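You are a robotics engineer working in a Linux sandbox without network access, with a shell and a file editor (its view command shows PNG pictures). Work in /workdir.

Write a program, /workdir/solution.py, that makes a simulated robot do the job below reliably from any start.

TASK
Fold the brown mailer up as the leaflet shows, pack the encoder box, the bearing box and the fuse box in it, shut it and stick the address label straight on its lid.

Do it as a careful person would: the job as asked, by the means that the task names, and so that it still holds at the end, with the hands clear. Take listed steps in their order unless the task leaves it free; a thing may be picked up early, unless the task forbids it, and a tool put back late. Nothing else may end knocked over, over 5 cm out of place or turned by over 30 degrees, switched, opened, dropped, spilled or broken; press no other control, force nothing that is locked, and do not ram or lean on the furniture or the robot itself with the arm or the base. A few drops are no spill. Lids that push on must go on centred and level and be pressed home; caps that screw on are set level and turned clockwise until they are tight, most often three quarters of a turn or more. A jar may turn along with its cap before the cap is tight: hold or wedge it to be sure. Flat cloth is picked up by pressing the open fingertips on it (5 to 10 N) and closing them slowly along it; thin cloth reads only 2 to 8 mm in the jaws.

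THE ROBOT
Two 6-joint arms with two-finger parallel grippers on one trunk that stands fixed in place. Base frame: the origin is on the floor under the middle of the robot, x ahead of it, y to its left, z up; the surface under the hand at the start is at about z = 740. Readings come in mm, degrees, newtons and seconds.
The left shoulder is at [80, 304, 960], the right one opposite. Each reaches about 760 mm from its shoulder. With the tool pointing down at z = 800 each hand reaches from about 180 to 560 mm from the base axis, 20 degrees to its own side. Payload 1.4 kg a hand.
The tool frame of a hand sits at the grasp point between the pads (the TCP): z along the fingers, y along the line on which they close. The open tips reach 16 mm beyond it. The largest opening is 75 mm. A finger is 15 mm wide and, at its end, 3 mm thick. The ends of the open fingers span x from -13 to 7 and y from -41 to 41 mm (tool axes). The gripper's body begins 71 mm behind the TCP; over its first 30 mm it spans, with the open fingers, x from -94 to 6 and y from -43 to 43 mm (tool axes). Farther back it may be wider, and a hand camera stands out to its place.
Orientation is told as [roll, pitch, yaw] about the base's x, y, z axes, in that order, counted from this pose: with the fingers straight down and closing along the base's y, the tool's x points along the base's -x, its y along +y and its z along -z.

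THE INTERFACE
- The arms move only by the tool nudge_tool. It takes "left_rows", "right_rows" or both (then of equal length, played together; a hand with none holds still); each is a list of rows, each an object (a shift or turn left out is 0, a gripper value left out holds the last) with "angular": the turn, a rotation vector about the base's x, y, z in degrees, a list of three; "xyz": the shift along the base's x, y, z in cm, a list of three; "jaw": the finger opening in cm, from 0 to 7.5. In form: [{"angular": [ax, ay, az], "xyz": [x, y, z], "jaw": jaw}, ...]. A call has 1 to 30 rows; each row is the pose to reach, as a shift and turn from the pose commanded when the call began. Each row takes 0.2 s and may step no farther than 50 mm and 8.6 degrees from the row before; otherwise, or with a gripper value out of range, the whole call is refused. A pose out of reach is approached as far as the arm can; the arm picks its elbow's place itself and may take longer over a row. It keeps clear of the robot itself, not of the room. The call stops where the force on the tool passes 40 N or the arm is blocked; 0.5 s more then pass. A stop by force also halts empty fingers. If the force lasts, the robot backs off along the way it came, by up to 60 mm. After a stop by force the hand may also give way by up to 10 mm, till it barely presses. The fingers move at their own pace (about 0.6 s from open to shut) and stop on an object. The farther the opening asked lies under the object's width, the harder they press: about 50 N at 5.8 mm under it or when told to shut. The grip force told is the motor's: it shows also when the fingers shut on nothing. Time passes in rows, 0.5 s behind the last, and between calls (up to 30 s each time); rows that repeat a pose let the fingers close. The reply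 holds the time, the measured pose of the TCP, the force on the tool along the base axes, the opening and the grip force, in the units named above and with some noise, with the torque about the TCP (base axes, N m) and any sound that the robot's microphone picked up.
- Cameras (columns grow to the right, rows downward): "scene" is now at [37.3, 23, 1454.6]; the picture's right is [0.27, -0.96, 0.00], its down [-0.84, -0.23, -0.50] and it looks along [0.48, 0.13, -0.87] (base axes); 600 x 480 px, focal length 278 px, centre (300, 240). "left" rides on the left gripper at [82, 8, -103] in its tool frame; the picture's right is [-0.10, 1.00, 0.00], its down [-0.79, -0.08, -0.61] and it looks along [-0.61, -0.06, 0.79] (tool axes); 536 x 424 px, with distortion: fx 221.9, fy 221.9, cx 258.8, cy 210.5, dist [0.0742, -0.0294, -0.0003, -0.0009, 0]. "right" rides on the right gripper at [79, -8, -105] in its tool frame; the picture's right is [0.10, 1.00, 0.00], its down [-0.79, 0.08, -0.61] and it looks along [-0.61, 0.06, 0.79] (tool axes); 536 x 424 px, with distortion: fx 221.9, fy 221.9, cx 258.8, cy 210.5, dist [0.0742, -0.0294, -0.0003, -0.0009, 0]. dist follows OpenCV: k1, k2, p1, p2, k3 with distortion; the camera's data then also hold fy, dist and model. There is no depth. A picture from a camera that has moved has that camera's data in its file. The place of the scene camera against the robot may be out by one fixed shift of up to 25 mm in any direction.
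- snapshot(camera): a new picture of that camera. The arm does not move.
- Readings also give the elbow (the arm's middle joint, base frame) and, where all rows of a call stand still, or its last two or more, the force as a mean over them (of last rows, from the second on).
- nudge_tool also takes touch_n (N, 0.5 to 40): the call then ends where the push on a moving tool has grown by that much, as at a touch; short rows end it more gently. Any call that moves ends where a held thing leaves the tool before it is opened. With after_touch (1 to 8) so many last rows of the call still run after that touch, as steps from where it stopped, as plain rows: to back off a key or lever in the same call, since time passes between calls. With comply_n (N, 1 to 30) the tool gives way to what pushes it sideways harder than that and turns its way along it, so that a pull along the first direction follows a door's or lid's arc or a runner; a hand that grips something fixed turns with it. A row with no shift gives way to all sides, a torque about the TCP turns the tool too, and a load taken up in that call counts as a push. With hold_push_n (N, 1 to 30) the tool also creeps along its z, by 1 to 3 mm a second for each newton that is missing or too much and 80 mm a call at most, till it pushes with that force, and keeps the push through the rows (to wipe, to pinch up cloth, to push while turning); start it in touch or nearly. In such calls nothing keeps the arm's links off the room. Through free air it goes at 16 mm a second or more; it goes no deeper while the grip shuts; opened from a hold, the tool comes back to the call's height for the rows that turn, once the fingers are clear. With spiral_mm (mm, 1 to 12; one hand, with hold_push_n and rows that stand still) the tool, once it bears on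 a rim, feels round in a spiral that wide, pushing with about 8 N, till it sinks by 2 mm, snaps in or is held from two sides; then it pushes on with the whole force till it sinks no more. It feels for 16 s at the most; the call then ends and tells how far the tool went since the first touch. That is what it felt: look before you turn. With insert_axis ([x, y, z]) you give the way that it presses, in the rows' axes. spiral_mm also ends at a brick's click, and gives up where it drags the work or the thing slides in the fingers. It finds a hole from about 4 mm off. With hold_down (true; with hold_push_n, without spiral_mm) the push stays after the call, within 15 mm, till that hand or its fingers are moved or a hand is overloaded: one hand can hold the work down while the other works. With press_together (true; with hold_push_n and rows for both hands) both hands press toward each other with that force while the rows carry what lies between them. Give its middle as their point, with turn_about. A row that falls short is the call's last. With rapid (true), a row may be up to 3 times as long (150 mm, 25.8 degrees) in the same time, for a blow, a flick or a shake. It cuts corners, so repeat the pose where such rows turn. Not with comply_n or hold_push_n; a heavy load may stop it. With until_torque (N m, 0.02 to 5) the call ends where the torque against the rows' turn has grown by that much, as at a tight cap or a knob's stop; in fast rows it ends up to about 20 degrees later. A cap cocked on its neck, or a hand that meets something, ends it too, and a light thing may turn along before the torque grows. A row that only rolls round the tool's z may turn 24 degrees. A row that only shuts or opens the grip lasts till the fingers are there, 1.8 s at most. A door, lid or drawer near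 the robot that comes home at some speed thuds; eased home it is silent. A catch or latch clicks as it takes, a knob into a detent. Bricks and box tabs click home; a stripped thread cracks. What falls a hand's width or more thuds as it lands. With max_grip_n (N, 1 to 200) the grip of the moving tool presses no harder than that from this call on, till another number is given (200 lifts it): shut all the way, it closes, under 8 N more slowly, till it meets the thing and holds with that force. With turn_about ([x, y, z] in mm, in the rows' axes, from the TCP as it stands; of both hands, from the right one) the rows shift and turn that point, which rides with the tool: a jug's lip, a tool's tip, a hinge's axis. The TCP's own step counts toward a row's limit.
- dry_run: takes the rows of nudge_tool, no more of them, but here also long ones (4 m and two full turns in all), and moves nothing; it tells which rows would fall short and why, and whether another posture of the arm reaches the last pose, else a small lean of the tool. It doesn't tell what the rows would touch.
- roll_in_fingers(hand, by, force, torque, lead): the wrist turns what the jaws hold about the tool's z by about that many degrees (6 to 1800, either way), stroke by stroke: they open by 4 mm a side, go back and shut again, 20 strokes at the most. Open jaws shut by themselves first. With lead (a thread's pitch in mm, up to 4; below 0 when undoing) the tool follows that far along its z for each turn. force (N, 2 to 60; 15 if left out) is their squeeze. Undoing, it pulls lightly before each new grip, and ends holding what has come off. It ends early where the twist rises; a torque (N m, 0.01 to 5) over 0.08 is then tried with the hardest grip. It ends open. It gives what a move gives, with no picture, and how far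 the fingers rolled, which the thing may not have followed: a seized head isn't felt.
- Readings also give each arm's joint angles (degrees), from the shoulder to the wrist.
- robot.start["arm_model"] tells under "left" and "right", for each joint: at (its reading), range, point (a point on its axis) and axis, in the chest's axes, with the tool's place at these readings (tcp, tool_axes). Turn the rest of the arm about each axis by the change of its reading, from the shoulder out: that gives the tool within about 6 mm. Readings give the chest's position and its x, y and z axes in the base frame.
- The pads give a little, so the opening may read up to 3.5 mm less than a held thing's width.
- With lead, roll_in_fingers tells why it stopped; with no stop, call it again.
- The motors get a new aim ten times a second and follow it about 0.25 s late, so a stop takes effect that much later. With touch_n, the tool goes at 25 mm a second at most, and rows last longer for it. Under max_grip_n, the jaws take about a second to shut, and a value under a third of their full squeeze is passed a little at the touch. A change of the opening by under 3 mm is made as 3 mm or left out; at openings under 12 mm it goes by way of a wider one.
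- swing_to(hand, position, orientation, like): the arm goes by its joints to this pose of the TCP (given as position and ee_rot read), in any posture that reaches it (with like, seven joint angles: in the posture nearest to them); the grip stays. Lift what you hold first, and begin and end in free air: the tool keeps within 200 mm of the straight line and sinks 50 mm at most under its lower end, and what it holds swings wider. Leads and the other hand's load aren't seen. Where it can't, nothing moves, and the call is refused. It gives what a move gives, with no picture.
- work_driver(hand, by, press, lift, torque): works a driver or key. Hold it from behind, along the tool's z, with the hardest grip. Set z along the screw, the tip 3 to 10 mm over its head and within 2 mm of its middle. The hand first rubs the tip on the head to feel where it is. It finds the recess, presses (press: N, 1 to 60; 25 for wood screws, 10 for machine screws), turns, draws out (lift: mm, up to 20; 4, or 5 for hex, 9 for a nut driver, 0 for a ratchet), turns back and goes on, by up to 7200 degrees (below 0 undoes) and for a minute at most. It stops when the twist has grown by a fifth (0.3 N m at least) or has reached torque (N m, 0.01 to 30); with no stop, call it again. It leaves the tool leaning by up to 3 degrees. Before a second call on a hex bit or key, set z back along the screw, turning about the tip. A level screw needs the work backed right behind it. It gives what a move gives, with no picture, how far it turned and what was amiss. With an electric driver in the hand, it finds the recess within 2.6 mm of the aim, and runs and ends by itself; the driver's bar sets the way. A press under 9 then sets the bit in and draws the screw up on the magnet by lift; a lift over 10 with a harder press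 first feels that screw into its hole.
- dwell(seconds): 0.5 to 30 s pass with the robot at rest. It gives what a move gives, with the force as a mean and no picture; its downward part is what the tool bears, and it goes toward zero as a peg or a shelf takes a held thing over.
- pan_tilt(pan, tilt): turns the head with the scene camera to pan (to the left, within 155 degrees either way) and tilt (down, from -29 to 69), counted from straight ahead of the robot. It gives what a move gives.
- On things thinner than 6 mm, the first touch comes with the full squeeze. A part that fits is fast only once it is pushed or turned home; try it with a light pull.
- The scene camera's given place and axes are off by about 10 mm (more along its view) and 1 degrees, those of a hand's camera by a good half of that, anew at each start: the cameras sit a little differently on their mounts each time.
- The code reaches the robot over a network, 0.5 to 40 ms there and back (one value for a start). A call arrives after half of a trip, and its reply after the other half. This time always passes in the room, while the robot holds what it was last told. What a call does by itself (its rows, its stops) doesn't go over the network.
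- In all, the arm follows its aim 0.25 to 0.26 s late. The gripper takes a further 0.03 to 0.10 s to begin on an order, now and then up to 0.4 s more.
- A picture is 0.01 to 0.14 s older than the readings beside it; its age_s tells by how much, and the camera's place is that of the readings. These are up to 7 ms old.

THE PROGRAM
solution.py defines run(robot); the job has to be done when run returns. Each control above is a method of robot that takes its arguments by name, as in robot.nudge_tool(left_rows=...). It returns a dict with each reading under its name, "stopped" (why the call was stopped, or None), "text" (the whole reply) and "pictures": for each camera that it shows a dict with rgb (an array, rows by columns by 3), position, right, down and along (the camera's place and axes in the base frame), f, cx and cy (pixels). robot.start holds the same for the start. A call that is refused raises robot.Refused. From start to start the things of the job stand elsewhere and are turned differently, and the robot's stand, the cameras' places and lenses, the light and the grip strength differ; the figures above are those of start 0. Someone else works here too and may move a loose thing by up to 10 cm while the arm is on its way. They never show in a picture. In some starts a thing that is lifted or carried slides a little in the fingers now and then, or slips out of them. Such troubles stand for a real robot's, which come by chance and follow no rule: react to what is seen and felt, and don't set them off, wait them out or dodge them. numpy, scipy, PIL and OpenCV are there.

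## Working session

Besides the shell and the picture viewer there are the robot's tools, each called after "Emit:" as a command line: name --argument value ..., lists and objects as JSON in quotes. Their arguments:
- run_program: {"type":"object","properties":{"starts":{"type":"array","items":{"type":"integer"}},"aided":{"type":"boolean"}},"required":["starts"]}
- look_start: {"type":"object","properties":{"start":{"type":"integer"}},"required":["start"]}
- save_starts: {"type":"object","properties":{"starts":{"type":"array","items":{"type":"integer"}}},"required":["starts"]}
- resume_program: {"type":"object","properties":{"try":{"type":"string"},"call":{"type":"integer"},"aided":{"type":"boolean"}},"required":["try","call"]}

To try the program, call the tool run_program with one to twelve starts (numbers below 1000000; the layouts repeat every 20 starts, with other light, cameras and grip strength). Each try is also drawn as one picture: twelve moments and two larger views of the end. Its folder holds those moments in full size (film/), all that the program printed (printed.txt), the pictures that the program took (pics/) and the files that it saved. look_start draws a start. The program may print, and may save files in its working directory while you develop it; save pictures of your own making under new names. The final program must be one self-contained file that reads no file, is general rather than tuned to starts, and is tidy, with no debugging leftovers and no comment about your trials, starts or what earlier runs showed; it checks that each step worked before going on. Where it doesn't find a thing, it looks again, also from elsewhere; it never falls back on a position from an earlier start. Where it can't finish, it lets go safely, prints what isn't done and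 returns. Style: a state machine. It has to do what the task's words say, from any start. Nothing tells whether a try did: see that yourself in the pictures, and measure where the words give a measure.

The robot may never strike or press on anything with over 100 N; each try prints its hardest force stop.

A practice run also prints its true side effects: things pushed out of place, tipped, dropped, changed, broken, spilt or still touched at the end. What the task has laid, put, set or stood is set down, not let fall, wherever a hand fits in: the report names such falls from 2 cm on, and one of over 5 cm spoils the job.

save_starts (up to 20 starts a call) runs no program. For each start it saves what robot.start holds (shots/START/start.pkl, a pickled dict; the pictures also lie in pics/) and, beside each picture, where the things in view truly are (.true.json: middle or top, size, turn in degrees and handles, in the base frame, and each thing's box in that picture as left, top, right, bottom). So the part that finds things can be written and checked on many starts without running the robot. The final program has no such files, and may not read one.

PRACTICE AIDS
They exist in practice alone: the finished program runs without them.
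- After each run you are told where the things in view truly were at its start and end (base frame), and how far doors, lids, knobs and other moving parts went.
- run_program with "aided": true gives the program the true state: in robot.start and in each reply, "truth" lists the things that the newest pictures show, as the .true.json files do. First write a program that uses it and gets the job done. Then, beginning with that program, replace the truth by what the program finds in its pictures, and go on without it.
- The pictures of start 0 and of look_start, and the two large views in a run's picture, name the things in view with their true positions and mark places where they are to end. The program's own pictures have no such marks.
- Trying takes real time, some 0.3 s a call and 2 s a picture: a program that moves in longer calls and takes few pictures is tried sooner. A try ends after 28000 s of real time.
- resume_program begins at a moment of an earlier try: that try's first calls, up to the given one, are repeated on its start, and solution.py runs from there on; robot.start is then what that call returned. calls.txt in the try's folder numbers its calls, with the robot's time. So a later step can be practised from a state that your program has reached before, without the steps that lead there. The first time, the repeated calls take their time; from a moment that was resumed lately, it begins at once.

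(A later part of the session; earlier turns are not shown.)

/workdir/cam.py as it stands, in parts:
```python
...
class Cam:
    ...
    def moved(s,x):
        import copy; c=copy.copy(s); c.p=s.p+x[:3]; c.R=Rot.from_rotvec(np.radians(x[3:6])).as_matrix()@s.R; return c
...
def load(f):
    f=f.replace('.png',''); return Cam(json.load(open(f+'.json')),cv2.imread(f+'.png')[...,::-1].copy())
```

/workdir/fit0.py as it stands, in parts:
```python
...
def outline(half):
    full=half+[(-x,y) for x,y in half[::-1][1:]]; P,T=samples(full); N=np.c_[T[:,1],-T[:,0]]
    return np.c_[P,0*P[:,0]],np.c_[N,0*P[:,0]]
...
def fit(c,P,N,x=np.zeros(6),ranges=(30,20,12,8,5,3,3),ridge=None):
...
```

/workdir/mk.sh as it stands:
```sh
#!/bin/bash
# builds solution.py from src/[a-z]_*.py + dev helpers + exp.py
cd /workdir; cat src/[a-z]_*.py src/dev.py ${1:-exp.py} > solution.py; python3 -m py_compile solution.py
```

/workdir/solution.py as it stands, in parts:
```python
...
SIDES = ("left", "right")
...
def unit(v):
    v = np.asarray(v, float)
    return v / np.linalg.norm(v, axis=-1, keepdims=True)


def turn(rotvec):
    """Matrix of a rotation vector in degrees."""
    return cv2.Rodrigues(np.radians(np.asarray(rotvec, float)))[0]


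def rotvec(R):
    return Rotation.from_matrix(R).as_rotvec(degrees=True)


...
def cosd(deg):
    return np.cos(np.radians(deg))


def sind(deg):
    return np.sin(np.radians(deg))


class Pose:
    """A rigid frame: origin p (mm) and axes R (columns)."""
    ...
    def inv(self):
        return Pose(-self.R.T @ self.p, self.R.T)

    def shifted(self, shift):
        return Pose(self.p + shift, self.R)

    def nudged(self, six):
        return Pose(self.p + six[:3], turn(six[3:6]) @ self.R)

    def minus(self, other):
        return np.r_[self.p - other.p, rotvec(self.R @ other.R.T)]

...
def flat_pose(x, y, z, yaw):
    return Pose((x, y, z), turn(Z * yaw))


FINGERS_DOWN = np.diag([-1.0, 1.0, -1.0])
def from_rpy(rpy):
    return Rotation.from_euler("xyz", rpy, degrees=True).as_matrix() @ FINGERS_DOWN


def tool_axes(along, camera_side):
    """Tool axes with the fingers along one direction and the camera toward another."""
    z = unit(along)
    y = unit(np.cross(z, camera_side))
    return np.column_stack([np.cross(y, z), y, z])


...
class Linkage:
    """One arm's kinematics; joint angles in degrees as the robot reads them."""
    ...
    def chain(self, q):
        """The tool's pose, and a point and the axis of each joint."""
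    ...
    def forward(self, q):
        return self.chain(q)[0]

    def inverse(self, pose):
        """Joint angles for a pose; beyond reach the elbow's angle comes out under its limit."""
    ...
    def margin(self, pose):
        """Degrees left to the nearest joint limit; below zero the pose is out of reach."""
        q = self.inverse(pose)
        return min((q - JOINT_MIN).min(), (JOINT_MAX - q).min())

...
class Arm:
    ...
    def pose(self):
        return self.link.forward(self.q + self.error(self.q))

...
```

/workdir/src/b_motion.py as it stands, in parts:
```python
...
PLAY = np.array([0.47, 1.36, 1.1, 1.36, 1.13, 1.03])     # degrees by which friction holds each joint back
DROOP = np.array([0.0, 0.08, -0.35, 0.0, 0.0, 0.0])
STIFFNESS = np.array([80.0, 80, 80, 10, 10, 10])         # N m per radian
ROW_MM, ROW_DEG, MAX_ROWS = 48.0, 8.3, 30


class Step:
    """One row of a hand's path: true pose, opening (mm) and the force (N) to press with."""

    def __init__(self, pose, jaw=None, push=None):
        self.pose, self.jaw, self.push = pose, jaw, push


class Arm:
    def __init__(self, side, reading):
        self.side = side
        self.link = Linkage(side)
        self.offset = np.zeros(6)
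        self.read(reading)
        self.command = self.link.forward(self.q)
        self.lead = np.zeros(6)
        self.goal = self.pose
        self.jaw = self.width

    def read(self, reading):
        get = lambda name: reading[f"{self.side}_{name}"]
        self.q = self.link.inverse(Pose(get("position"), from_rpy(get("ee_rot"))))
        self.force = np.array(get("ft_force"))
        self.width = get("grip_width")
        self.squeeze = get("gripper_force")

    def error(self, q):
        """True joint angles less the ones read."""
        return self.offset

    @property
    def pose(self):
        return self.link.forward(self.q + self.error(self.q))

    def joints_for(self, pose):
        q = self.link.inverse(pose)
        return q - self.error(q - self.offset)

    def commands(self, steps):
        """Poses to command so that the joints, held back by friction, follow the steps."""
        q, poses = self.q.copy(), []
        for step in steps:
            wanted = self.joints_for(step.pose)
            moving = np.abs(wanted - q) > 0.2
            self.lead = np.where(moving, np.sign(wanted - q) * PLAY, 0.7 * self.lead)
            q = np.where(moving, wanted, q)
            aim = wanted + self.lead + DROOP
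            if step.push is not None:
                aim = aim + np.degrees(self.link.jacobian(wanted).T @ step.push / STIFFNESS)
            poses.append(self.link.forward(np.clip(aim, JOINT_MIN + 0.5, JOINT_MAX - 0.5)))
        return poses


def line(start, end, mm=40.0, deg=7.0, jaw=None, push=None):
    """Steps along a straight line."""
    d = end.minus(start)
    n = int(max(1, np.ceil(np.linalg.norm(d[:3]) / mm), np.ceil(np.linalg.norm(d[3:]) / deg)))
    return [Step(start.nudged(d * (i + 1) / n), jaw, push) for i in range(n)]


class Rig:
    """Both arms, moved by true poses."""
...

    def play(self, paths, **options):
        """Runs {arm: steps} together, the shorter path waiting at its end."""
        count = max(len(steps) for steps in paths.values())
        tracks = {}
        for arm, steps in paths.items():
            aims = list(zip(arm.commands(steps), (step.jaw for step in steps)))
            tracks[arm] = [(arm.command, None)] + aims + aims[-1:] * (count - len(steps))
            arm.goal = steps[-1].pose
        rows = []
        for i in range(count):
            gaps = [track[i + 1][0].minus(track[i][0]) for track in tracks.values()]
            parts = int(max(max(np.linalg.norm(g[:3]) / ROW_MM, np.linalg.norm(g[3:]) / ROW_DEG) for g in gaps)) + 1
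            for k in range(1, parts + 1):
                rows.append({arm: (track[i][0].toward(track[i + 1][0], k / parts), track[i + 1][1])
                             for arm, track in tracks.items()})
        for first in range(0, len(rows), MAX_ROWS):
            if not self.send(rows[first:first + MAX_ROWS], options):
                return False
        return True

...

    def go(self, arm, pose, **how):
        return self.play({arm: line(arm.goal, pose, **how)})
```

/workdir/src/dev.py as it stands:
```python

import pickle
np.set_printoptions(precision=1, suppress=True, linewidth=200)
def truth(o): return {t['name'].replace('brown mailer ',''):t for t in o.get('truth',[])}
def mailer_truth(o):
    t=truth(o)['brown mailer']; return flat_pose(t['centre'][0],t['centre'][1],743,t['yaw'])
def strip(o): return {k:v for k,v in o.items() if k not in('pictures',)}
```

```bash
cd /workdir
cat > cal1.py <<'E'
import pickle,sys
from fit0 import *
HALF=[(0,-109),(7,-112),(10,-119),(85,-119),(85,-116.5),(108,-116.5),(126.5,-103),(126.5,-49.5),(88,-49.5),(88,-46.5),(161,-46.5),(161,-44),(168,-43.7),(239.5,-41.5),(239.5,41.5),(168,43.7),(161,44),(161,46.5),(88,46.5),(88,49.5),(126.5,49.5),(126.5,103),(108,116.5),(85,116.5),(85,119.4),(77,122),(90,124),(105,130),(120,140),(133,153),(140,163),(141,175),(140,184),(120,193),(100,200),(85,202.5),(77,202.5),(77,209),(70,209),(70,262),(66,271),(57,275),(0,275)]
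if __name__=='__main__':
  out={}
  for st in (4,19,3):
    log=pickle.load(open(f'runs/005_start{st}/cal.pkl','rb')); pm,Rm=log[0]['M']; P,N=outline(HALF); P=P@Rm.T+pm; N=N@Rm.T
    E=np.array([l['q'][l['side']]-l['want'] for l in log if l['tag'][0]=='cal']); print(st,'track',E.mean(0),E.std(0))
    for side in ('left','right'):
        xl=np.zeros(6)
        for l in log:
            if l['side']!=side: continue
            c=Cam(l['pic']); x0=np.r_[c.R@xl[:3],c.R@xl[3:]]
            best=min((fit(c,P,N,x,(30,30,20,20,12,8,5,3,3)) for x in (x0,np.zeros(6))),key=lambda r:r[1]/r[2]); x,e,n=best
            if e<.7 and n>150: xl=np.r_[x[:3]@c.R,x[3:]@c.R]
            cc=c.moved(x); out.setdefault((st,side),[]).append((l['q'][side],l['cmd'],c.p,c.R,cc.p,cc.R,e,n))
        print(side,np.array([o[6] for o in out[st,side]]))
  pickle.dump(out,open('cal1.pkl','wb'))
E
time python3 cal1.py
```

```text
4 track [-0.    0.06 -0.06 -0.23  0.   -0.11] [0.17 0.4  0.43 1.44 0.79 0.93]
left [0.56 0.64 0.54 0.47 0.48 0.56 0.48 0.62 0.5  0.49 0.51 0.53 0.68 0.58 0.72 0.86 0.49 0.85 0.52 0.52 0.52 0.51 0.68 0.46 0.49]
right [0.53 0.52 0.5  0.51 0.57 0.53 0.54 0.49 0.56 0.56 0.51 0.57 0.51 0.53 0.45 0.61 0.43 0.47 0.48 0.55 0.48 0.49 0.47 0.49 0.56]
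19 track [ 0.03  0.18 -0.16 -0.14 -0.03 -0.02] [0.3  0.49 0.42 1.09 0.78 0.9 ]
left [0.52 0.49 0.56 0.43 0.46 0.49 0.48 0.48 0.55 0.47 0.26 0.5  0.58 0.53 0.57 0.51 0.49 0.42 0.43 0.48 0.48 0.51 0.45 0.24 0.48]
right [0.56 0.72 0.52 0.56 0.52 0.5  0.52 0.56 0.51 0.5  0.49 0.44 0.5  0.51 0.45 0.53 0.48 0.53 0.57 0.5  0.51 0.52 0.51 0.47 0.53]
3 track [-0.02  0.16 -0.19 -0.13  0.03  0.03] [0.24 0.47 0.51 1.33 0.79 0.87]
left [0.54 0.59 0.52 0.43 0.48 0.49 0.47 0.51 0.55 0.44 0.46 0.96 0.48 0.51 0.51 0.48 0.49 0.47 0.24 0.54 0.55 0.51 0.87 0.51 0.4 ]
right [0.5  0.59 0.54 0.54 0.49 0.5  0.52 0.42 0.44 0.46 0.49 0.88 0.5  0.55 0.47 0.5  0.5  0.5  0.5  0.46 0.61 0.51 0.65 0.49 0.5 ]
real	0m16.155s
user	0m15.907s
sys	0m0.364s
```

```bash
cd /workdir; python3 - <<'E'
import pickle,numpy as np
np.set_printoptions(precision=2,suppress=True,linewidth=200)
log=pickle.load(open(f'runs/005_start4/cal.pkl','rb'))
for a,l in zip(log[2:14],log[3:15]):
    s=l['side']; print(np.round(l['want']-a['want']),l['cmd']-l['want'],l['q'][s]-l['want'])
E
cat > cal2.py <<'E'
import pickle,numpy as np,sys
from solution import *
np.set_printoptions(precision=2,suppress=True,linewidth=200)
D=pickle.load(open('cal1.pkl','rb'))
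def grav(L,q):
    P,pt,ax=L.chain(q); ms=[(1.3,(pt[1]+pt[2])/2,1),(1.2,(pt[2]+pt[3])/2,2),(.45,(pt[3]+pt[4])/2,3),(.4,pt[4]+P.R@[0,0,20],4),(.7,P([-40,0,-75]),5)]
    return np.array([sum(ax[j]@np.cross((c-pt[j])/1000,[0,0,-9.81*m]) for m,c,k in ms if k>=j) for j in range(6)])
for mode in ('off','off+sag','off+sag+lash'):
  print(mode)
  for (st,side),rows in D.items():
    L=Linkage(side); rows=[r for r in rows if r[6]<.62 and r[7]>150]
    G=[grav(L,r[0]) for r in rows]
    def res(x,pr=False):
        out=[]
        for (q,qc,p0,R0,p1,R1,e,n),g in zip(rows,G):
            T=L.forward(q); mount=T.inv()*Pose(p0,R0)
            dq=x[:6]+('sag' in mode)*x[12:18]*g+('lash' in mode)*x[18:24]*np.clip((qc-q)/PLAY,-1,1)
            C=L.forward(q+dq)*mount.nudged(x[6:12]); C1=Pose(p1,R1)
            tip=mount.inv()([0,0,0]); far=mount.inv()([0,0,100])
            out.append(np.r_[C(far)-C1(far),rotvec(C.R@C1.R.T)*3])
        out=np.array(out)
        if pr: return out.std(0)
        return np.r_[out.ravel(),x[:6]/5,x[6:9]/6,x[9:12]/.7,x[12:]/3]
    x=least_squares(res,np.zeros(24),loss='soft_l1').x
    print(st,side[0],len(rows),res(x,1),x[:6],x[6:12],x[12:18] if 'sag' in mode else '',x[18:] if 'lash' in mode else '')
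E
python3 cal2.py
```

```text
[ 25. -29.  62. -66.  17. -67.] [ 0.47 -1.28  0.75 -1.36  0.79 -1.03] [-0.07  0.06 -0.3   1.42 -0.41  0.95]
[ -16.   58. -110.   84.  -21.   20.] [-0.47  1.44 -1.45  1.36 -1.13  1.03] [-0.3  -0.06 -0.1  -3.28  0.73 -0.35]
[ 13. -33.  68. -54.  21.  -7.] [ 0.47 -1.28  0.75 -1.36  1.13 -1.03] [ 0.1   0.7   0.1   1.71 -1.26 -0.19]
[-29.  25. -50.  54. -34.  -1.] [-0.47  1.44 -1.45  1.36 -1.13 -1.03] [-0.28 -0.42 -0.11 -1.52  1.02 -0.2 ]
[ 10.  -9.  18. -20.  20.  89.] [ 0.47 -0.39 -1.45  1.36  1.13  1.03] [ 0.04  0.9  -0.15  0.12 -0.63 -1.34]
[ -8. -22.  37. -34. -19. -80.] [-0.47 -1.28  0.75 -1.36 -1.13 -1.03] [ 0.09  0.75 -0.65  0.29  0.88  1.43]
[  6. -39.  53. -25.   3. -89.] [-0.47 -1.28  0.75 -1.36 -1.13 -1.03] [-0.12 -0.42 -0.04 -0.11  0.01  1.07]
[ -2.  25. -36.  16.   9.  86.] [-0.47  1.44 -1.45  1.36  0.55  1.03] [-0.08  0.42 -0.29 -0.11 -0.31 -1.09]
[ 10.  37. -59.  46.   5.  41.] [ 0.47  1.44 -1.45  1.36 -1.13  1.03] [-0.07 -0.23  0.46 -2.2  -0.04 -1.37]
[-10. -30.  46. -36. -11. -19.] [-0.47 -1.28  0.75 -1.36 -1.13 -1.03] [-0.13  0.34 -0.26  1.44  1.    0.38]
[ 35.  41. -51.  50.  54.  83.] [ 0.47  1.44 -1.45  1.36  1.13  1.03] [ 0.26 -0.15  0.28 -3.08 -0.63 -2.22]
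[-53. -45.  69. -67. -68. -55.] [-0.47  1.44 -1.45  1.36 -1.13 -1.03] [-0.14  0.22 -0.65  1.05  2.68  0.78]
off
4 l 18 [3.02 2.87 4.19 1.97 1.78 1.17] [ 1.89 -1.98  3.67 -5.27  1.66 -0.11] [ 5.66  8.06 -8.58  0.34  0.24 -0.14]  
4 r 25 [3.74 3.99 3.88 1.58 2.02 1.59] [-1.86  2.45 -2.96  5.81  0.07 -2.87] [ 0.73 -0.46  4.89 -0.01  0.4  -0.03]  
19 l 25 [1.93 2.48 1.65 1.56 2.15 1.35] [-0.36  0.57 -0.18  0.48  0.01 -0.01] [-4.25 -2.01  8.39  0.06  0.01  0.05]  
19 r 24 [1.78 1.72 1.5  1.29 1.21 1.25] [-0.05 -0.    0.3  -0.04  0.6   1.93] [-2.59  1.21  3.35 -0.5   0.23  0.01]  
3 l 23 [2.09 2.08 1.62 1.88 1.4  1.29] [ 1.87 -0.7   1.35 -3.53  2.46  0.61] [ 4.5   3.05 -2.59 -0.6  -0.25 -0.1 ]  
3 r 23 [2.72 2.41 1.53 1.37 1.67 1.46] [-0.76  0.51 -0.71  1.86  1.23  4.36] [ 2.42  6.48  7.58 -0.21 -0.12 -0.04]  
off+sag
4 l 18 [3.22 2.74 3.93 2.34 1.76 1.15] [ 1.97 -4.89  6.66 -4.47  1.88  0.02] [ 5.9   7.91 -3.21  0.56 -0.07 -0.12] [ 0.    0.22 -0.58  0.88  2.02 -0.1 ] 
4 r 25 [2.79 3.38 3.4  2.47 1.7  1.55] [-2.04  3.76  0.18  6.15 -0.24 -3.01] [ 3.17 -0.97  5.38 -0.12  0.1  -0.01] [ 0.   -0.04 -0.86  1.35 -1.71  0.46] 
19 l 25 [1.84 2.42 1.52 1.47 2.05 1.35] [-0.31  1.    1.13  0.62  0.03  0.02] [-3.96 -1.76  8.79  0.02 -0.02  0.04] [-0.   -0.03 -0.29  0.28  0.32  1.07] 
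19 r 24 [1.72 1.83 1.47 1.09 0.9  1.14] [-0.06 -1.12  2.49  0.31  0.61  1.91] [-1.6   1.6   7.75 -0.46  0.05 -0.  ] [ 0.    0.06 -0.46  1.01  1.61  0.58] 
3 l 23 [1.99 2.08 1.6  1.91 0.89 1.29] [ 1.99 -2.35  3.81 -3.25  2.66  0.7 ] [ 4.46  2.87  2.67 -0.61 -0.19 -0.11] [ 0.    0.07 -0.41  0.69  2.05  0.07] 
3 r 23 [2.01 1.96 1.01 1.43 1.15 1.31] [-0.73  0.79  0.9   2.36  0.95  4.38] [ 2.95  5.34 11.44  0.06 -0.44 -0.03] [ 0.   -0.03 -0.48  1.65  0.12  0.38] 
off+sag+lash
4 l 18 [3.03 2.52 3.85 2.3  1.53 1.2 ] [ 1.95 -4.67  5.65 -4.3   1.95  0.09] [ 5.86  8.07 -4.24  0.64 -0.16 -0.11] [-0.    0.22 -0.41  0.53  1.96 -0.01] [-0.22 -0.16 -0.18 -0.26 -0.17 -0.03]
4 r 25 [2.9  3.2  3.43 2.6  1.62 1.22] [-2.04  4.45 -1.54  6.11 -0.2  -2.99] [ 3.54 -1.65  2.85 -0.27 -0.02 -0.  ] [-0.   -0.06 -0.59  1.13 -2.24 -0.16] [-0.27 -0.12 -0.08 -0.16 -0.3  -0.21]
19 l 25 [1.58 1.41 1.52 1.33 1.87 1.08] [-0.34  0.74 -0.27  0.91  0.08 -0.  ] [-3.6  -1.4   9.02  0.05 -0.12  0.02] [-0.    0.01 -0.09  0.37 -0.64  0.46] [-0.34 -0.11  0.   -0.22 -0.32 -0.26]
19 r 24 [1.21 1.32 1.02 0.93 0.75 1.06] [-0.09 -0.89  0.46  0.54  0.62  1.95] [-1.74  1.31  6.05 -0.52  0.03 -0.  ] [ 0.    0.07 -0.13  0.51  0.91  0.38] [-0.33 -0.12 -0.08 -0.28 -0.24 -0.22]
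3 l 23 [1.71 1.64 1.26 2.15 0.98 0.92] [ 1.97 -2.45  2.04 -3.06  2.61  0.89] [ 4.    2.93  1.75 -0.58 -0.22 -0.11] [-0.    0.09 -0.08  0.05  1.15 -0.2 ] [-0.2  -0.09 -0.09 -0.28 -0.34 -0.33]
3 r 23 [1.53 2.   1.01 1.27 1.26 1.17] [-0.79  1.08 -0.41  2.32  1.05  4.41] [ 2.48  5.65  9.67 -0.17 -0.42 -0.02] [-0.   -0.04 -0.22  0.97 -0.04  0.28] [-0.24 -0.03 -0.02 -0.31 -0.18 -0.16]
```

```bash
cd /workdir; python3 - <<'E'
import pickle,numpy as np,cv2
log=pickle.load(open(f'runs/005_start19/cal.pkl','rb'))
ims=[l['pic']['rgb'][::-1,::-1,::-1] for l in log if l['tag'][0]=='jaw']
print([l['r'][l['side']+'_grip_width'] for l in log if l['tag'][0]=='jaw'])
ims=[(255*(i[:300]/255.)**.6).astype('u1') for i in ims]
cv2.imwrite('v/a.png',np.vstack([np.hstack(ims[:3]),np.hstack(ims[3:])]))
E
```

```text
[75.1, 40.0, 0.0, 75.1, 40.0, 0.0]
```

View /workdir/v/a.png

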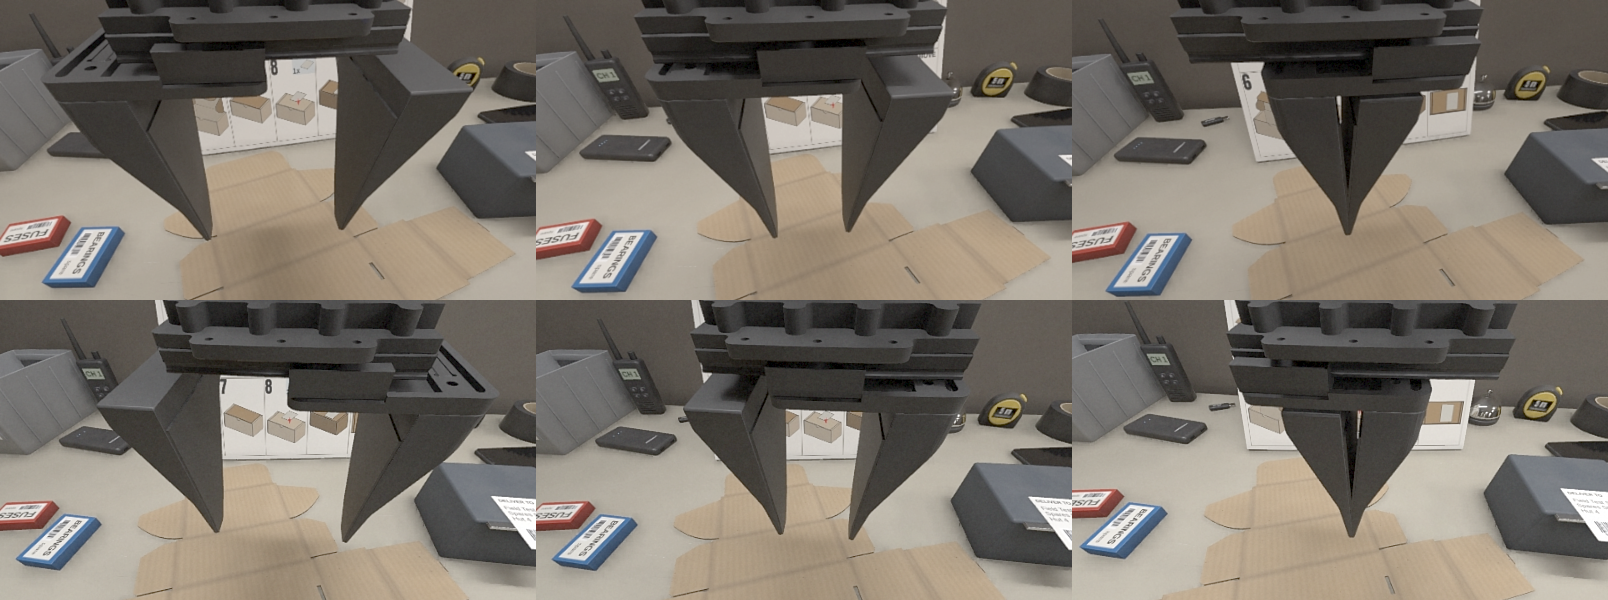

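```bash
cd /workdir; cat > src/c_camera.py <<'E'

# ------------------------------------------------------------------- cameras

class View:
    """A picture with its lens and the pose of its camera."""

    def __init__(self, picture):
        self.rgb = np.asarray(picture["rgb"])
        u, _, v = np.linalg.svd(np.column_stack([picture["right"], picture["down"], picture["along"]]))
        self.pose = Pose(picture["position"], u @ v)
        self.f = np.array([picture["f"], picture.get("fy", picture["f"])], float)
        self.c = np.array([picture["cx"], picture["cy"]], float)
        self.dist = np.array(picture.get("dist", np.zeros(5)), float)
        soft = cv2.GaussianBlur(self.rgb.astype(np.float32), (0, 0), 0.7) + 4
        self.light = soft.mean(-1)
        self.warmth = np.log(soft[..., 0] / soft[..., 2])

    def at(self, pose):
        other = copy.copy(self)
        other.pose = pose
        return other

    def project(self, points):
        local = (np.asarray(points, float) - self.pose.p) @ self.pose.R
        depth = np.maximum(local[..., 2], 1.0)
        x, y = local[..., 0] / depth, local[..., 1] / depth
        r2 = np.minimum(x * x + y * y, 2.6)
        k1, k2, p1, p2, k3 = self.dist
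        gain = 1 + r2 * (k1 + r2 * (k2 + r2 * k3))
        return np.stack([x * gain + 2 * p1 * x * y + p2 * (r2 + 2 * x * x),
                         y * gain + p1 * (r2 + 2 * y * y) + 2 * p2 * x * y], -1) * self.f + self.c

    def rays(self, pixels):
        pixels = np.asarray(pixels, float)
        lens = np.array([[self.f[0], 0, self.c[0]], [0, self.f[1], self.c[1]], [0, 0, 1]])
        flat = cv2.undistortPointsIter(pixels.reshape(-1, 1, 2), lens, self.dist, None, None, (3, 30, 1e-6))
        flat = flat.reshape(pixels.shape)
        return np.concatenate([flat, np.ones_like(flat[..., :1])], -1) @ self.pose.R.T

    def on_level(self, pixels, z):
        rays = self.rays(pixels)
        return self.pose.p + rays * (z - self.pose.p[2]) / rays[..., 2:]

    def inside(self, pixels, border=3):
        height, width = self.light.shape
        return ((pixels >= border) & (pixels < [width - border, height - border])).all(-1)


def sample(image, pixels, outside=np.nan):
    pixels = np.asarray(pixels, np.float32)
    grid = pixels if pixels.ndim == 3 else pixels[None]
    values = cv2.remap(image, grid[..., 0], grid[..., 1], cv2.INTER_LINEAR, borderValue=(outside,) * 4)
    return values if pixels.ndim == 3 else values[0]

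E
cat > t1.py <<'E'
from solution import *
np.set_printoptions(precision=2,suppress=True,linewidth=200)
def find_tip(view, near):
    x0,y0=np.round(near).astype(int)-[30,35]
    patch=cv2.resize(view.light[y0:y0+75,x0:x0+60],None,fx=4,fy=4,interpolation=cv2.INTER_CUBIC)
    dark,bright=np.percentile(patch[-40:],15),np.percentile(patch[:60],50)
    if bright<1.8*dark: return None
    n,lab=cv2.connectedComponents((patch<(dark+bright)/2).astype(np.uint8))
    ids=lab[-1][lab[-1]>0]
    if not len(ids): return None
    ys,xs=np.nonzero(lab==np.bincount(ids).argmax())
    top=ys.min()
    if top<4 or np.ptp(xs[ys<top+30])>70: return None
    return (np.array([xs[ys<top+8].mean(),top-.5])+.5)/4-.5+[x0,y0]
if __name__=='__main__':
  for side in SIDES:
    A=[]
    for i in range(20):
        d=pickle.load(open(f'shots/{i}/start.pkl','rb')); v=View(d['pictures'][side]); T=Pose(d[side+'_position'],from_rpy(d[side+'_ee_rot']))
        m=T.inv()*v.pose; v=v.at(m); g=v.project([[0,-38.5,16],[0,38.5,16]]); t=[find_tip(v,p) for p in g]
        if t[0] is None or t[1] is None: continue
        r=v.rays(np.array(t)); 
        # both tips at same x,z: solve depths
        s=np.linalg.lstsq(np.c_[-r[0],r[1]],[0,77,0],rcond=None)[0]; mid=m.p+(r[0]*s[0]+r[1]*s[1])/2
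        A.append(mid); 
        if i<3: print(side,i,m.p,v.f,np.ravel(np.array(t)-g),mid)
    print(side,len(A),np.mean(A,0),np.std(A,0))
  for st in (4,19,3):
    log=pickle.load(open(f'runs/005_start{st}/cal.pkl','rb'))
    for side in SIDES:
        o=[]
        for l in [l for l in log if l['side']==side][:3]:
            v=View(l['pic']); m=Linkage(side).forward(l['q'][side]).inv()*v.pose; v=v.at(m); w=l['tag'][1]/2+1
            g=v.project([[0,-w,16],[0,w,16]]); t=[find_tip(v,p) for p in g]; o.append(t)
        r=v.rays(np.array(o[0])); s=np.linalg.lstsq(np.c_[-r[0],r[1]],[0,77,0],rcond=None)[0]; mid=m.p+(r[0]*s[0]+r[1]*s[1])/2
        print(st,side,m.p,mid,np.ravel(o[0]),np.ravel(o[2][0]), np.ravel(o[1]) if all(x is not None for x in o[1]) else '')
E
./mk.sh; python3 t1.py
```

```text
left 1 [  79.2     6.66 -104.95] [221.9 221.9] [ 3.04 -0.89  0.57 -1.15] [-1.27  1.11 18.99]
left 2 [  78.46    6.98 -104.5 ] [221.9 221.9] [-7.28 -0.99 -2.19 -1.37] [ 4.11 -2.58 11.43]
left 13 [ 5.93 -1.23 13.84] [4.57 3.54 5.36]
right 0 [  79.77   -7.59 -104.3 ] [221.9 221.9] [-8.6  -8.8  -4.6  -9.51] [ 6.42 -4.7  16.03]
right 1 [  79.13   -8.35 -103.96] [221.9 221.9] [  7.65 -10.97   6.63 -10.35] [ 5.31  4.08 21.08]
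right 2 [  78.33   -7.77 -104.19] [221.9 221.9] [ 5.58 -9.36 11.6  -9.56] [ 8.84  4.4  13.69]
right 18 [ 6.22 -0.86 14.24] [4.98 4.35 5.21]
4 left [  78.72    7.35 -104.81] [ 1.48 -5.5  16.71] [191.94 195.   310.68 186.25] [250.43 191.  ] [217.95 193.5  283.42 188.5 ]
4 right [  78.73   -7.4  -104.32] [ 2.96  2.53 12.57] [200.28 186.25 323.08 197.  ] [262.71 191.75] [228.68 189.   296.3  194.75]
19 left [  79.06    8.16 -104.81] [11.    2.33  4.25] [193.9  193.5  327.77 182.75] [259.67 188.  ] [223.1  191.25 296.81 185.25]
19 right [  79.33   -7.28 -104.36] [ 9.41 -2.04  9.73] [190.06 181.   318.98 190.5 ] [255.87 186.  ] [219.87 183.5  291.1  188.75]
3 left [  79.2     6.94 -104.83] [ 3.93 -4.31 13.43] [191.86 195.75 313.89 185.75] [252.19 191.  ] [218.76 193.75 285.98 188.  ]
3 right [  79.17   -8.26 -104.32] [ 5.72 -5.72  7.03] [184.85 187.25 313.9  199.  ] [250.82 193.  ] [214.85 190.   285.96 196.75]
```

```bash
cd /workdir; python3 - <<'E'
import re
s=open('src/b_motion.py').read()
s=s.replace('''    def error(self, q):
        """True joint angles less the ones read."""
        return self.offset
''','''    def error(self, q):
        """True joint angles less the ones read."""
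        return joint_error(q, self.offset)
''')
s=s.replace('''        self.offset = np.zeros(6)
''','''        self.offset = np.zeros(12)
        self.mount = None
''')
s=s.replace('''        return self.link.forward(self.q + self.error(self.q))
''','''        return self.link.forward(self.q_link + self.error(self.q))

    @property
    def q_link(self):
        """The joint readings less the gears' backlash on the side to which each motor pushes."""
        return self.q - BACKLASH * np.clip((self.link.inverse(self.command) - self.q) / PLAY, -1, 1)
''')
s=s.replace("return q - self.error(q - self.offset)","return q - self.error(q - self.error(q))")
s=s.replace('''ROW_MM, ROW_DEG''','''BACKLASH = np.array([0.27, 0.1, 0.08, 0.25, 0.27, 0.22])
MID_POSTURE = np.array([35.0, 60, 55, 50, 90, 0])
ROW_MM, ROW_DEG''',1)
s=s.replace('''class Step:''','''def joint_error(q, terms):
    """Each joint's error as a constant and a slope over its travel."""
    return terms[:6] + terms[6:] * (q - MID_POSTURE) / 60


class Step:''')
s=s.replace("aim = wanted + self.lead + DROOP","aim = wanted + self.lead * (1 + BACKLASH / PLAY) + DROOP")
s=s.replace('''    def play(self, paths, **options):
        """Runs {arm: steps} together, the shorter path waiting at its end."""
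        count = max(len(steps) for steps in paths.values())
''','''    def play(self, paths, settle=0, **options):
        """Runs {arm: steps} together, the shorter path waiting at its end, then rests for some rows."""
        count = max(len(steps) for steps in paths.values()) + settle
''')
s=s.replace('''    def go(self, arm, pose, **how):
        return self.play({arm: line(arm.goal, pose, **how)})
''','''    def go(self, arm, pose, settle=0, **how):
        return self.play({arm: line(arm.goal, pose, **how)}, settle)

    def look(self, arm):
        """A picture from a hand's camera, placed by the calibration."""
        view = View(self.robot.snapshot(camera=arm.side)["pictures"][arm.side])
        if arm.mount is None:
            arm.mount = arm.link.forward(arm.q).inv() * view.pose
        view.arm, view.q = arm, arm.q_link
        return view.at(arm.pose * arm.mount)
''')
open('src/b_motion.py','w').write(s)
E
cat > src/d_blank.py <<'E'

# ------------------------------------------------------------ the flat blank
# The mailer's frame lies in the middle of its floor's upper face: x along its length, y toward the lid.

CARD = 3.0
HALF_OUTLINE = [(0, -109), (7, -112), (10, -119), (85, -119), (85, -116.5), (108, -116.5), (126.5, -103),
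                (126.5, -49.5), (88, -49.5), (88, -46.5), (161, -46.5), (161, -44), (168, -43.7), (239.5, -41.5),
                (239.5, 41.5), (168, 43.7), (161, 44), (161, 46.5), (88, 46.5), (88, 49.5), (126.5, 49.5),
                (126.5, 103), (108, 116.5), (85, 116.5), (85, 119.4), (77, 122), (90, 124), (105, 130), (120, 140),
                (133, 153), (140, 163), (141, 175), (140, 184), (120, 193), (100, 200), (85, 202.5), (77, 202.5),
                (77, 209), (70, 209), (70, 262), (66, 271), (57, 275), (0, 275)]
OUTLINE = np.array(HALF_OUTLINE + [(-x, y) for x, y in HALF_OUTLINE[-2::-1]], float)


def edge_points(polygon, spacing=5.0, shortest=9.0):
    """Points along an anticlockwise polygon, with the direction of the edge at each."""
    points, directions = [], []
    for a, b in zip(polygon[:-1], polygon[1:]):
        length = np.linalg.norm(b - a)
        if length >= shortest:
            n = max(1, int(length / spacing))
            points += [a + (b - a) * (i + 0.5) / n for i in range(n)]
            directions += [(b - a) / length] * n
    lift = lambda v: np.c_[v, np.zeros(len(v))]
    return lift(points), lift(directions)


def blank_edges():
    points, along = edge_points(OUTLINE)
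    open_side = (np.abs(np.abs(points[:, 1]) - 48) > 3) | (np.abs(points[:, 0]) > 128)
    return points[open_side], along[open_side]


BLANK_POINTS, BLANK_ALONG = blank_edges()


class EdgeMatch:
    """Where a picture shows the border between card and table near the expected outline."""

    def __init__(self, view, mailer, reach):
        points, along = mailer(BLANK_POINTS), BLANK_ALONG @ mailer.R.T
        pixels = view.project(points)
        tangent = view.project(points + along) - pixels
        normal = unit(np.c_[-tangent[:, 1], tangent[:, 0]] + 1e-9)
        offsets = np.arange(-reach - 2, reach + 2.01, 0.5)
        strips = pixels[:, None] + normal[:, None] * offsets[:, None]
        warmth, light = sample(view.warmth, strips), sample(view.light, strips, 0)
        step = np.nan_to_num(warmth[:, :-8] - warmth[:, 8:])
        step[np.minimum(light[:, :-8], light[:, 8:]) < 0.55 * np.maximum(light[:, :-8], light[:, 8:]) + 5] = 0
        step[light[:, 4:-4] < 0.4 * np.percentile(light, 80)] = 0
        good = (step.max(1) > 0.12) & view.inside(pixels)
        weight = np.maximum(step - 0.8 * step.max(1, keepdims=True), 0) + 1e-9
        weight[np.abs(np.arange(step.shape[1]) - step.argmax(1)[:, None]) > 4] = 0
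        found = (weight * offsets[4:-4]).sum(1) / weight.sum(1)
        self.view = view
        self.points, self.normal = BLANK_POINTS[good], normal[good]
        self.pixels = (pixels + normal * found[:, None])[good]

    def misses(self, camera, mailer):
        return ((self.view.at(camera).project(mailer(self.points)) - self.pixels) * self.normal).sum(1)


def place_camera(view, mailer, reaches=(30, 30, 20, 12, 8, 5, 3)):
    """The camera's pose that lays the blank's outline onto the picture, and how many points agree."""
    six = np.zeros(6)
    for reach in reaches:
        match = EdgeMatch(view.at(view.pose.nudged(six)), mailer, reach)
        misses = lambda x: np.r_[match.misses(view.pose.nudged(x), mailer), x[:3] / 20, x[3:] / 10]
        six = least_squares(misses, six, loss="cauchy", f_scale=max(0.7, reach / 4), max_nfev=15).x
    return view.pose.nudged(six), int((np.abs(misses(six)[:-6]) < 1).sum())


# --------------------------------------------------------------- calibration

FINGER_CORNER = np.array([5.5, 1.5, 16.0])       # the corner of a shut finger that its camera sees outermost


def finger_corners(width):
    return np.array([FINGER_CORNER * [1, s, 1] + Y * s * width / 2 for s in (-1, 1)])


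def find_fingertip(view, near):
    """The pixel of the dark finger's point near an expected pixel, or None."""
    x0, y0 = np.round(near).astype(int) - [30, 35]
    patch = cv2.resize(view.light[y0:y0 + 75, x0:x0 + 60], None, fx=4, fy=4, interpolation=cv2.INTER_CUBIC)
    dark, bright = np.percentile(patch[-40:], 15), np.percentile(patch[:60], 50)
    labels = cv2.connectedComponents((patch < (dark + bright) / 2).astype(np.uint8))[1]
    roots = labels[-1][labels[-1] > 0]
    if bright < 1.8 * dark or not len(roots):
        return None
    ys, xs = np.nonzero(labels == np.bincount(roots).argmax())
    top = ys.min()
    if top < 4 or np.ptp(xs[ys < top + 30]) > 70:
        return None
    return (np.array([xs[ys < top + 8].mean(), top - 0.5]) + 0.5) / 4 - 0.5 + [x0, y0]


def calibrate(arm, views, mailer, tips):
    """Fits an arm's joint errors and its camera's mount to pictures of the blank and of its fingertips."""
    mount = arm.mount
    placed = [place_camera(view, mailer) for view in views]
    matches = [EdgeMatch(view.at(pose), mailer, 3) for view, (pose, agree) in zip(views, placed) if agree > 60]
    spread = np.r_[[3.0] * 6, [0.4] * 6, [6.0] * 3, [0.6] * 3]

    def misses(x):
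        camera = mount.nudged(x[12:])
        edges = [m.misses(arm.link.forward(m.view.q + joint_error(m.view.q, x[:12])) * camera, mailer) / 8
                 for m in matches]
        fingers = (views[0].at(camera).project(finger_corners(75.0)) - tips).ravel() * 2
        return np.concatenate(edges + [fingers, x / spread])

    x = least_squares(misses, np.zeros(18), loss="soft_l1", f_scale=0.5).x
    arm.offset, arm.mount = x[:12], mount.nudged(x[12:])
    print(arm.side, [a for _, a in placed], x, "median px", np.median(np.abs(misses(x)[:-22])) * 8)

E
cat > src/dev.py <<'E'

import pickle, os, glob
np.set_printoptions(precision=1, suppress=True, linewidth=200)
def truth(o): return {t['name'].replace('brown mailer ',''):t for t in o.get('truth',[])}
def mailer_truth(o):
    t=truth(o)['brown mailer']; return flat_pose(t['centre'][0],t['centre'][1],743,t['yaw'])
def strip(o): return {k:v for k,v in o.items() if k not in('pictures',)}
SHORT={'front wall':'F','back wall':'B','lid':'Lid','tuck flap':'T'}
for s_ in SIDES:
    for a_,b_ in (('outer wall','o'),('wall top','t'),('inner wall','i'),('front ear','fe'),('back ear','be'),('lid wing','w')): SHORT[f'{s_} {a_}']=s_[0].upper()+b_
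def angles(o):
    t=truth(o); m=t.get('brown mailer')
    return (f"M{[round(x) for x in m['centre']]} {m['yaw']:.0f} t{m['tilt']:.0f} " if m else '')+' '.join(f"{v}={t[k]['now']:.0f}" for k,v in SHORT.items() if k in t and abs(t[k]['now'])>0.6)
class Counting:
    def __init__(s,robot,n=0): s._r=robot; s.n=n; s.start=robot.start; s.Refused=robot.Refused; s.last=robot.start
    def __getattr__(s,name):
        f=getattr(s._r,name)
        def call(**k):
            s.n+=1; o=f(**k); s.last=o
            for ln in o['text'].split('\n'):
                if any(w in ln.lower() for w in('sound','click','thud','heard')): print('   SOUND',s.n,ln[:150])
            return o
        return call
def save(obj,rig,name):
    r=rig.robot; rig.robot=None; rep=rig.reply; rig.reply=strip(rep)
    pickle.dump((r.n,rep['clock'],rep['left_position'],rep['right_position'],obj),open(f'ck_{r.n}_{name}.pkl','wb')); rig.robot=r; rig.reply=rep; print(f'== checkpoint {name}: call {r.n} t={rep["clock"]}')
class Unp(pickle.Unpickler):
    def find_class(s,m,n): return globals()[n] if n in globals() and not m.startswith(('numpy','scipy')) else super().find_class(m,n)
def restore(robot):
    """the newest checkpoint whose clock and hands match robot.start"""
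    st=robot.start
    if st.get('clock',1)==0: return None
    for f in sorted(glob.glob('/workdir/runs/*/ck_*.pkl'),key=os.path.getmtime,reverse=True):
        n,t,l,r,obj=Unp(open(f,'rb')).load()
        if abs(t-st['clock'])<.35 and np.abs(np.r_[l,r]-np.r_[st['left_position'],st['right_position']]).max()<2:
            print('restored',f); return n,obj
    raise SystemExit('no checkpoint')
E
cat > expbase.py <<'E'
TIP=np.array([1.,0,16])
def hand(M,at,along,cam,ref=TIP):
    R=M.R@tool_axes(along,cam); return Pose(M(at)-R@ref,R)
def quick_cal(rig,M):
    park={a:Pose([330,-a.link.sign*330,930],from_rpy([0,-10,0])) for a in rig.arms.values()}
    rig.play({a:line(a.goal,park[a]) for a in park})
    for a in park:
        s=-a.link.sign; views=[]
        for yaw,tx,ty in ((0,0,0),(-45,0,-25),(-100,15,0),(-90,-30,-15),(-20,-30,0),(30,0,-15)):
            R=turn([tx*s,ty,0])@turn(Z*s*yaw)@FINGERS_DOWN
            cam=M([0,20,0])-R@unit([-.3,0,.95])*215; P=Pose(cam-R@[82,0,-103],R)
            while a.link.margin(P)<4: P=P.shifted(unit(a.link.root-P.p)*[5,5,0]-Z*.5)
            rig.go(a,P,settle=3); views.append(rig.look(a))
        v=views[0].at(a.mount); g=v.project(finger_corners(75))
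        T=np.array([[t if t is not None else [np.nan]*2 for t in (find_fingertip(w,p) for p in g)] for w in views])
        calibrate(a,views,M,np.nanmedian(T,0))
        rig.go(a,park[a],settle=0)
def show(rig,tag,M=None,cam=None):
    o=rig.robot.snapshot(camera=cam) if cam else rig.robot.last
    s=f'[{rig.robot.n}] {tag}: '
    for a in rig.arms.values():
        if a.pose.p[2]<900:
            P=a.pose; e=P.minus(a.goal); s+=f'{a.side[0]} tip{M.inv()(P(TIP))} e{e[:3]@M.R} F{a.force@M.R} w{a.width:.0f} | '
    print(s+angles(o))
E
cat > exp.py <<'E'
def run(robot):
    robot=Counting(robot); rig=Rig(robot); M=mailer_truth(robot.start); M=flat_pose(381,39,743,-93.6); L,R=rig.left,rig.right
    quick_cal(rig,M)
    rig.play({a:line(a.goal,a.goal,jaw=0) for a in (L,R)},settle=2)
    save((rig,M),rig,'cal')
    # side views of the right gripper by the left camera
    rig.go(R,hand(M,[40,0,90],-Z,-Y),settle=2)
    rig.go(L,hand(M,[-90,0,100],unit([.7,0,-.7]),-X),settle=3); v=rig.look(L); pickle.dump((v.pose.p,v.pose.R,R.pose.p,R.pose.R),open('side.pkl','wb'))
    # press test
    rig.go(L,hand(M,[-145,0,30],unit([.3,0,-1]),-X-Y),jaw=0,settle=2); show(rig,'hover',M)
    for z in (6,3,1,-1,-3,-6,-10,-15,-20):
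        rig.go(L,hand(M,[-145,0,z],unit([.3,0,-1]),-X-Y),mm=5,settle=1); show(rig,f'z{z}',M); print('     dq',L.link.inverse(L.command)-L.q)
    ref=TIP+[0,-16.5,0]
    def fp(v,z,t): 
        al=np.array([0,sind(t),-cosd(t)]); y=tool_axes(al,X)[:,1]; return hand(M,[30,v,z],al,X,TIP+Y*16.5*(1 if y[2]<0 else -1))
    rig.go(R,fp(-132,60,35),jaw=30); rig.go(R,fp(-132,8,35),settle=2); show(rig,'hover',M,'scene')
    for z in (2,-1,-3,-5): rig.go(R,fp(-132,z,35),mm=4); show(rig,f'z{z}',M)
    for v in (-124,-119,-114,-109): rig.go(R,fp(v,-4,35),mm=4); show(rig,f'v{v}',M)
    show(rig,'at edge',M,'right')
    for z in (0,5,10,20): rig.go(R,fp(-109,z,35),mm=4); show(rig,f'z{z}',M)
    show(rig,'up',M,'right')
    def arc(a): return fp(-46.5-58*cosd(a),58*sind(a),35*(1-a/90))
    for a0,a1 in ((20,45),(45,90)):
        rig.play({R:[Step(arc(a)) for a in np.arange(a0,a1+1,5)]}); show(rig,f'arc{a1}',M,'scene')
    save((rig,M),rig,'up')
    rig.go(R,R.goal,jaw=75,settle=2); rig.go(R,R.goal.shifted(Z*60)); show(rig,'released',M,'scene')
    robot.dwell(seconds=3); show(rig,'later',M,'scene')
E
cat > mk.sh <<'E'
#!/bin/bash
cd /workdir; cat src/[a-z]_*.py src/dev.py expbase.py ${1:-exp.py} > solution.py; python3 -m py_compile solution.py
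E
./mk.sh; python3 - <<'E'
from solution import *
log=pickle.load(open(f'runs/005_start19/cal.pkl','rb')); M=Pose(*log[0]['M'])
class A: pass
for side in SIDES:
    a=A(); a.side=side; a.link=Linkage(side); views=[]
    for l in [l for l in log if l['side']==side][3:9]:
        v=View(l['pic']); v.q=l['q'][side]; views.append(v); a.mount=a.link.forward(v.q).inv()*v.pose
    l=[l for l in log if l['side']==side][0]; w=View(l['pic']); g=w.at(a.mount).project(finger_corners(75))
    import time; t=time.time(); calibrate(a,views,M,np.array([find_fingertip(w,p) for p in g])); print(time.time()-t)
E
```

```text
left [134, 114, 155, 143, 182, 151] [ 0.1  1.1 -1.2  1.3  1.  -0.1 -0.6  0.8  0.3 -0.6 -0.9 -0.1 -4.7 -0.5 10.2  0.7  0.1  0.1] median px 1.2660315993253
0.369326114654541
right [134, 132, 149, 136, 152, 144] [ 0.3 -0.4  1.7 -1.7  1.3  2.  -0.   0.1 -0.1  0.1 -0.1 -0.6 -5.   2.7  2.8 -0.1  1.   0.5] median px 1.1901497879249692
0.36435604095458984
```

Emit:
run_program --starts '[4]' --aided true

```text
start 4: the program crashed; ended at 46 s after 28 calls; force stops 0; side effects: none; picture: runs/006_start4/film.png
truly, at the start (base frame, mm): brown mailer middle [381.0, 39.0, 741.0], turned -94.0 degrees; encoder box middle [578.0, 373.0, 748.0], turned 28.0 degrees; brown mailer inside top [385.0, 39.0, 743.0], turned -94.0 degrees; bearing box middle [576.0, 457.0, 748.0], turned 180.0 degrees; fuse box middle [517.0, 258.0, 748.0], turned -120.0 degrees; address label middle [377.0, -287.0, 815.0], turned -67.0 degrees; label feeder middle [420.0, -268.0, 777.0], turned -67.0 degrees; brown mailer right inner wall middle [368.0, -165.0, 741.0], turned to -0.0 degrees (shut 90.0, open 0.0); brown mailer right wall top middle [371.0, -126.0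, 741.0], turned to -0.0 degrees (shut 90.0, open 0.0); brown mailer right outer wall middle [373.0, -86.0, 741.0], turned to -0.0 degrees (shut 90.0, open 0.0); brown mailer right front ear middle [293.0, -61.0, 741.0], turned to -0.0 degrees (shut 90.0, open 0.0); brown mailer right back ear middle [456.0, -71.0, 741.0], turned to 0.0 degrees (shut 90.0, open 0.0); brown mailer left inner wall middle [394.0, 242.0, 741.0], turned to -0.0 degrees (shut 90.0, open 0.0); brown mailer right lid wing middle [537.0, -74.0, 741.0], turned to 0.0 degrees (shut 90.0, open 0.0)
truly, at the end (base frame, mm): brown mailer middle [381.0, 39.0, 741.0], turned -94.0 degrees; encoder box middle [578.0, 373.0, 748.0], turned 28.0 degrees; brown mailer inside top [385.0, 39.0, 743.0], turned -94.0 degrees; bearing box middle [576.0, 457.0, 748.0], turned 180.0 degrees; fuse box middle [517.0, 258.0, 748.0], turned -120.0 degrees; address label middle [377.0, -287.0, 815.0], turned -67.0 degrees; label feeder middle [420.0, -268.0, 777.0], turned -67.0 degrees; brown mailer left inner wall middle [394.0, 242.0, 741.0], turned to -0.0 degrees (shut 90.0, open 0.0); brown mailer left wall top middle [391.0, 203.0, 741.0], turned to -0.0 degrees (shut 90.0, open 0.0); brown mailer right inner wall middle [368.0, -165.0, 741.0], turned to -0.0 degrees (shut 90.0, open 0.0); brown mailer left outer wall middle [389.0, 164.0, 741.0], turned to -0.0 degrees (shut 90.0, open 0.0); brown mailer left front ear middle [306.0, 149.0, 741.0], turned to -0.0 degrees (shut 90.0, open 0.0); brown mailer right wall top middle [371.0, -126.0, 741.0], turned to -0.0 degrees (shut 90.0, open 0.0); brown mailer right outer wall middle [373.0, -86.0, 741.0], turned to -0.0 degrees (shut 90.0, open 0.0);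 brown mailer left back ear middle [469.0, 139.0, 741.0], turned to 0.0 degrees (shut 90.0, open 0.0); brown mailer right front ear middle [293.0, -61.0, 741.0], turned to -0.0 degrees (shut 90.0, open 0.0)
truly, parts that move: brown mailer right inner wall turns from 90 (shut) to 0 (open) degrees: -0 at the start, -0 to -0 on the way, -0 at the end; brown mailer right wall top turns from 90 (shut) to 0 (open) degrees: -0 at the start, -0 to -0 on the way, -0 at the end; brown mailer right outer wall turns from 90 (shut) to 0 (open) degrees: -0 at the start, -0 to -0 on the way, -0 at the end; brown mailer right front ear turns from 90 (shut) to 0 (open) degrees: -0 at the start, -0 to -0 on the way, -0 at the end; brown mailer right back ear turns from 90 (shut) to 0 (open) degrees: 0 at the start, 0 to 0 on the way, 0 at the end; brown mailer left inner wall turns from 90 (shut) to 0 (open) degrees: -0 at the start, -0 to -0 on the way, -0 at the end; brown mailer right lid wing turns from 90 (shut) to 0 (open) degrees: 0 at the start, 0 to 0 on the way, 0 at the end; brown mailer left wall top turns from 90 (shut) to 0 (open) degrees: -0 at the start, -0 to -0 on the way, -0 at the end
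left [99, 111, 83, 144, 121, 129] [ 1.6 -2.8  4.6 -4.6  1.6 -0.1  0.6  0.3 -0.8 -0.1 -0.2 -0.   5.2  4.5 -3.  -0.   0.2 -0.6] median px 0.8488800347855838
right [11, 123, 28, 145, 131, 122] [-2.   3.9 -5.9  7.1 -0.2 -3.  -0.7 -0.   0.8 -0.4  0.8  0.3  3.  -3.8  1.3 -0.1  0.2 -0.7] median px 0.8582203411633416
Traceback (most recent call last):
  File "solution.py", line 537, in run
    save((rig,M),rig,'cal')
    ~~~~^^^^^^^^^^^^^^^^^^^
  File "solution.py", line 497, in save
    pickle.dump((r.n,rep['clock'],rep['left_position'],rep['right_position'],obj),open(f'ck_{r.n}_{name}.pkl','wb')); rig.robot=r; rig.reply=rep; print(f'== checkpoint {name}: call {r.n} t={rep["clock"]}')
    ~~~~~~~~~~~^^^^^^^^^^^^^^^^^^^^^^^^^^^^^^^^^^^^^^^^^^^^^^^^^^^^^^^^^^^^^^^^^^^^^^^^^^^^^^^^^^^^^^^^^^^^^^^^^^^^^
_pickle.PicklingError: Can't pickle <class '<run_path>.Rig'>: import of module '<run_path>' failed
```

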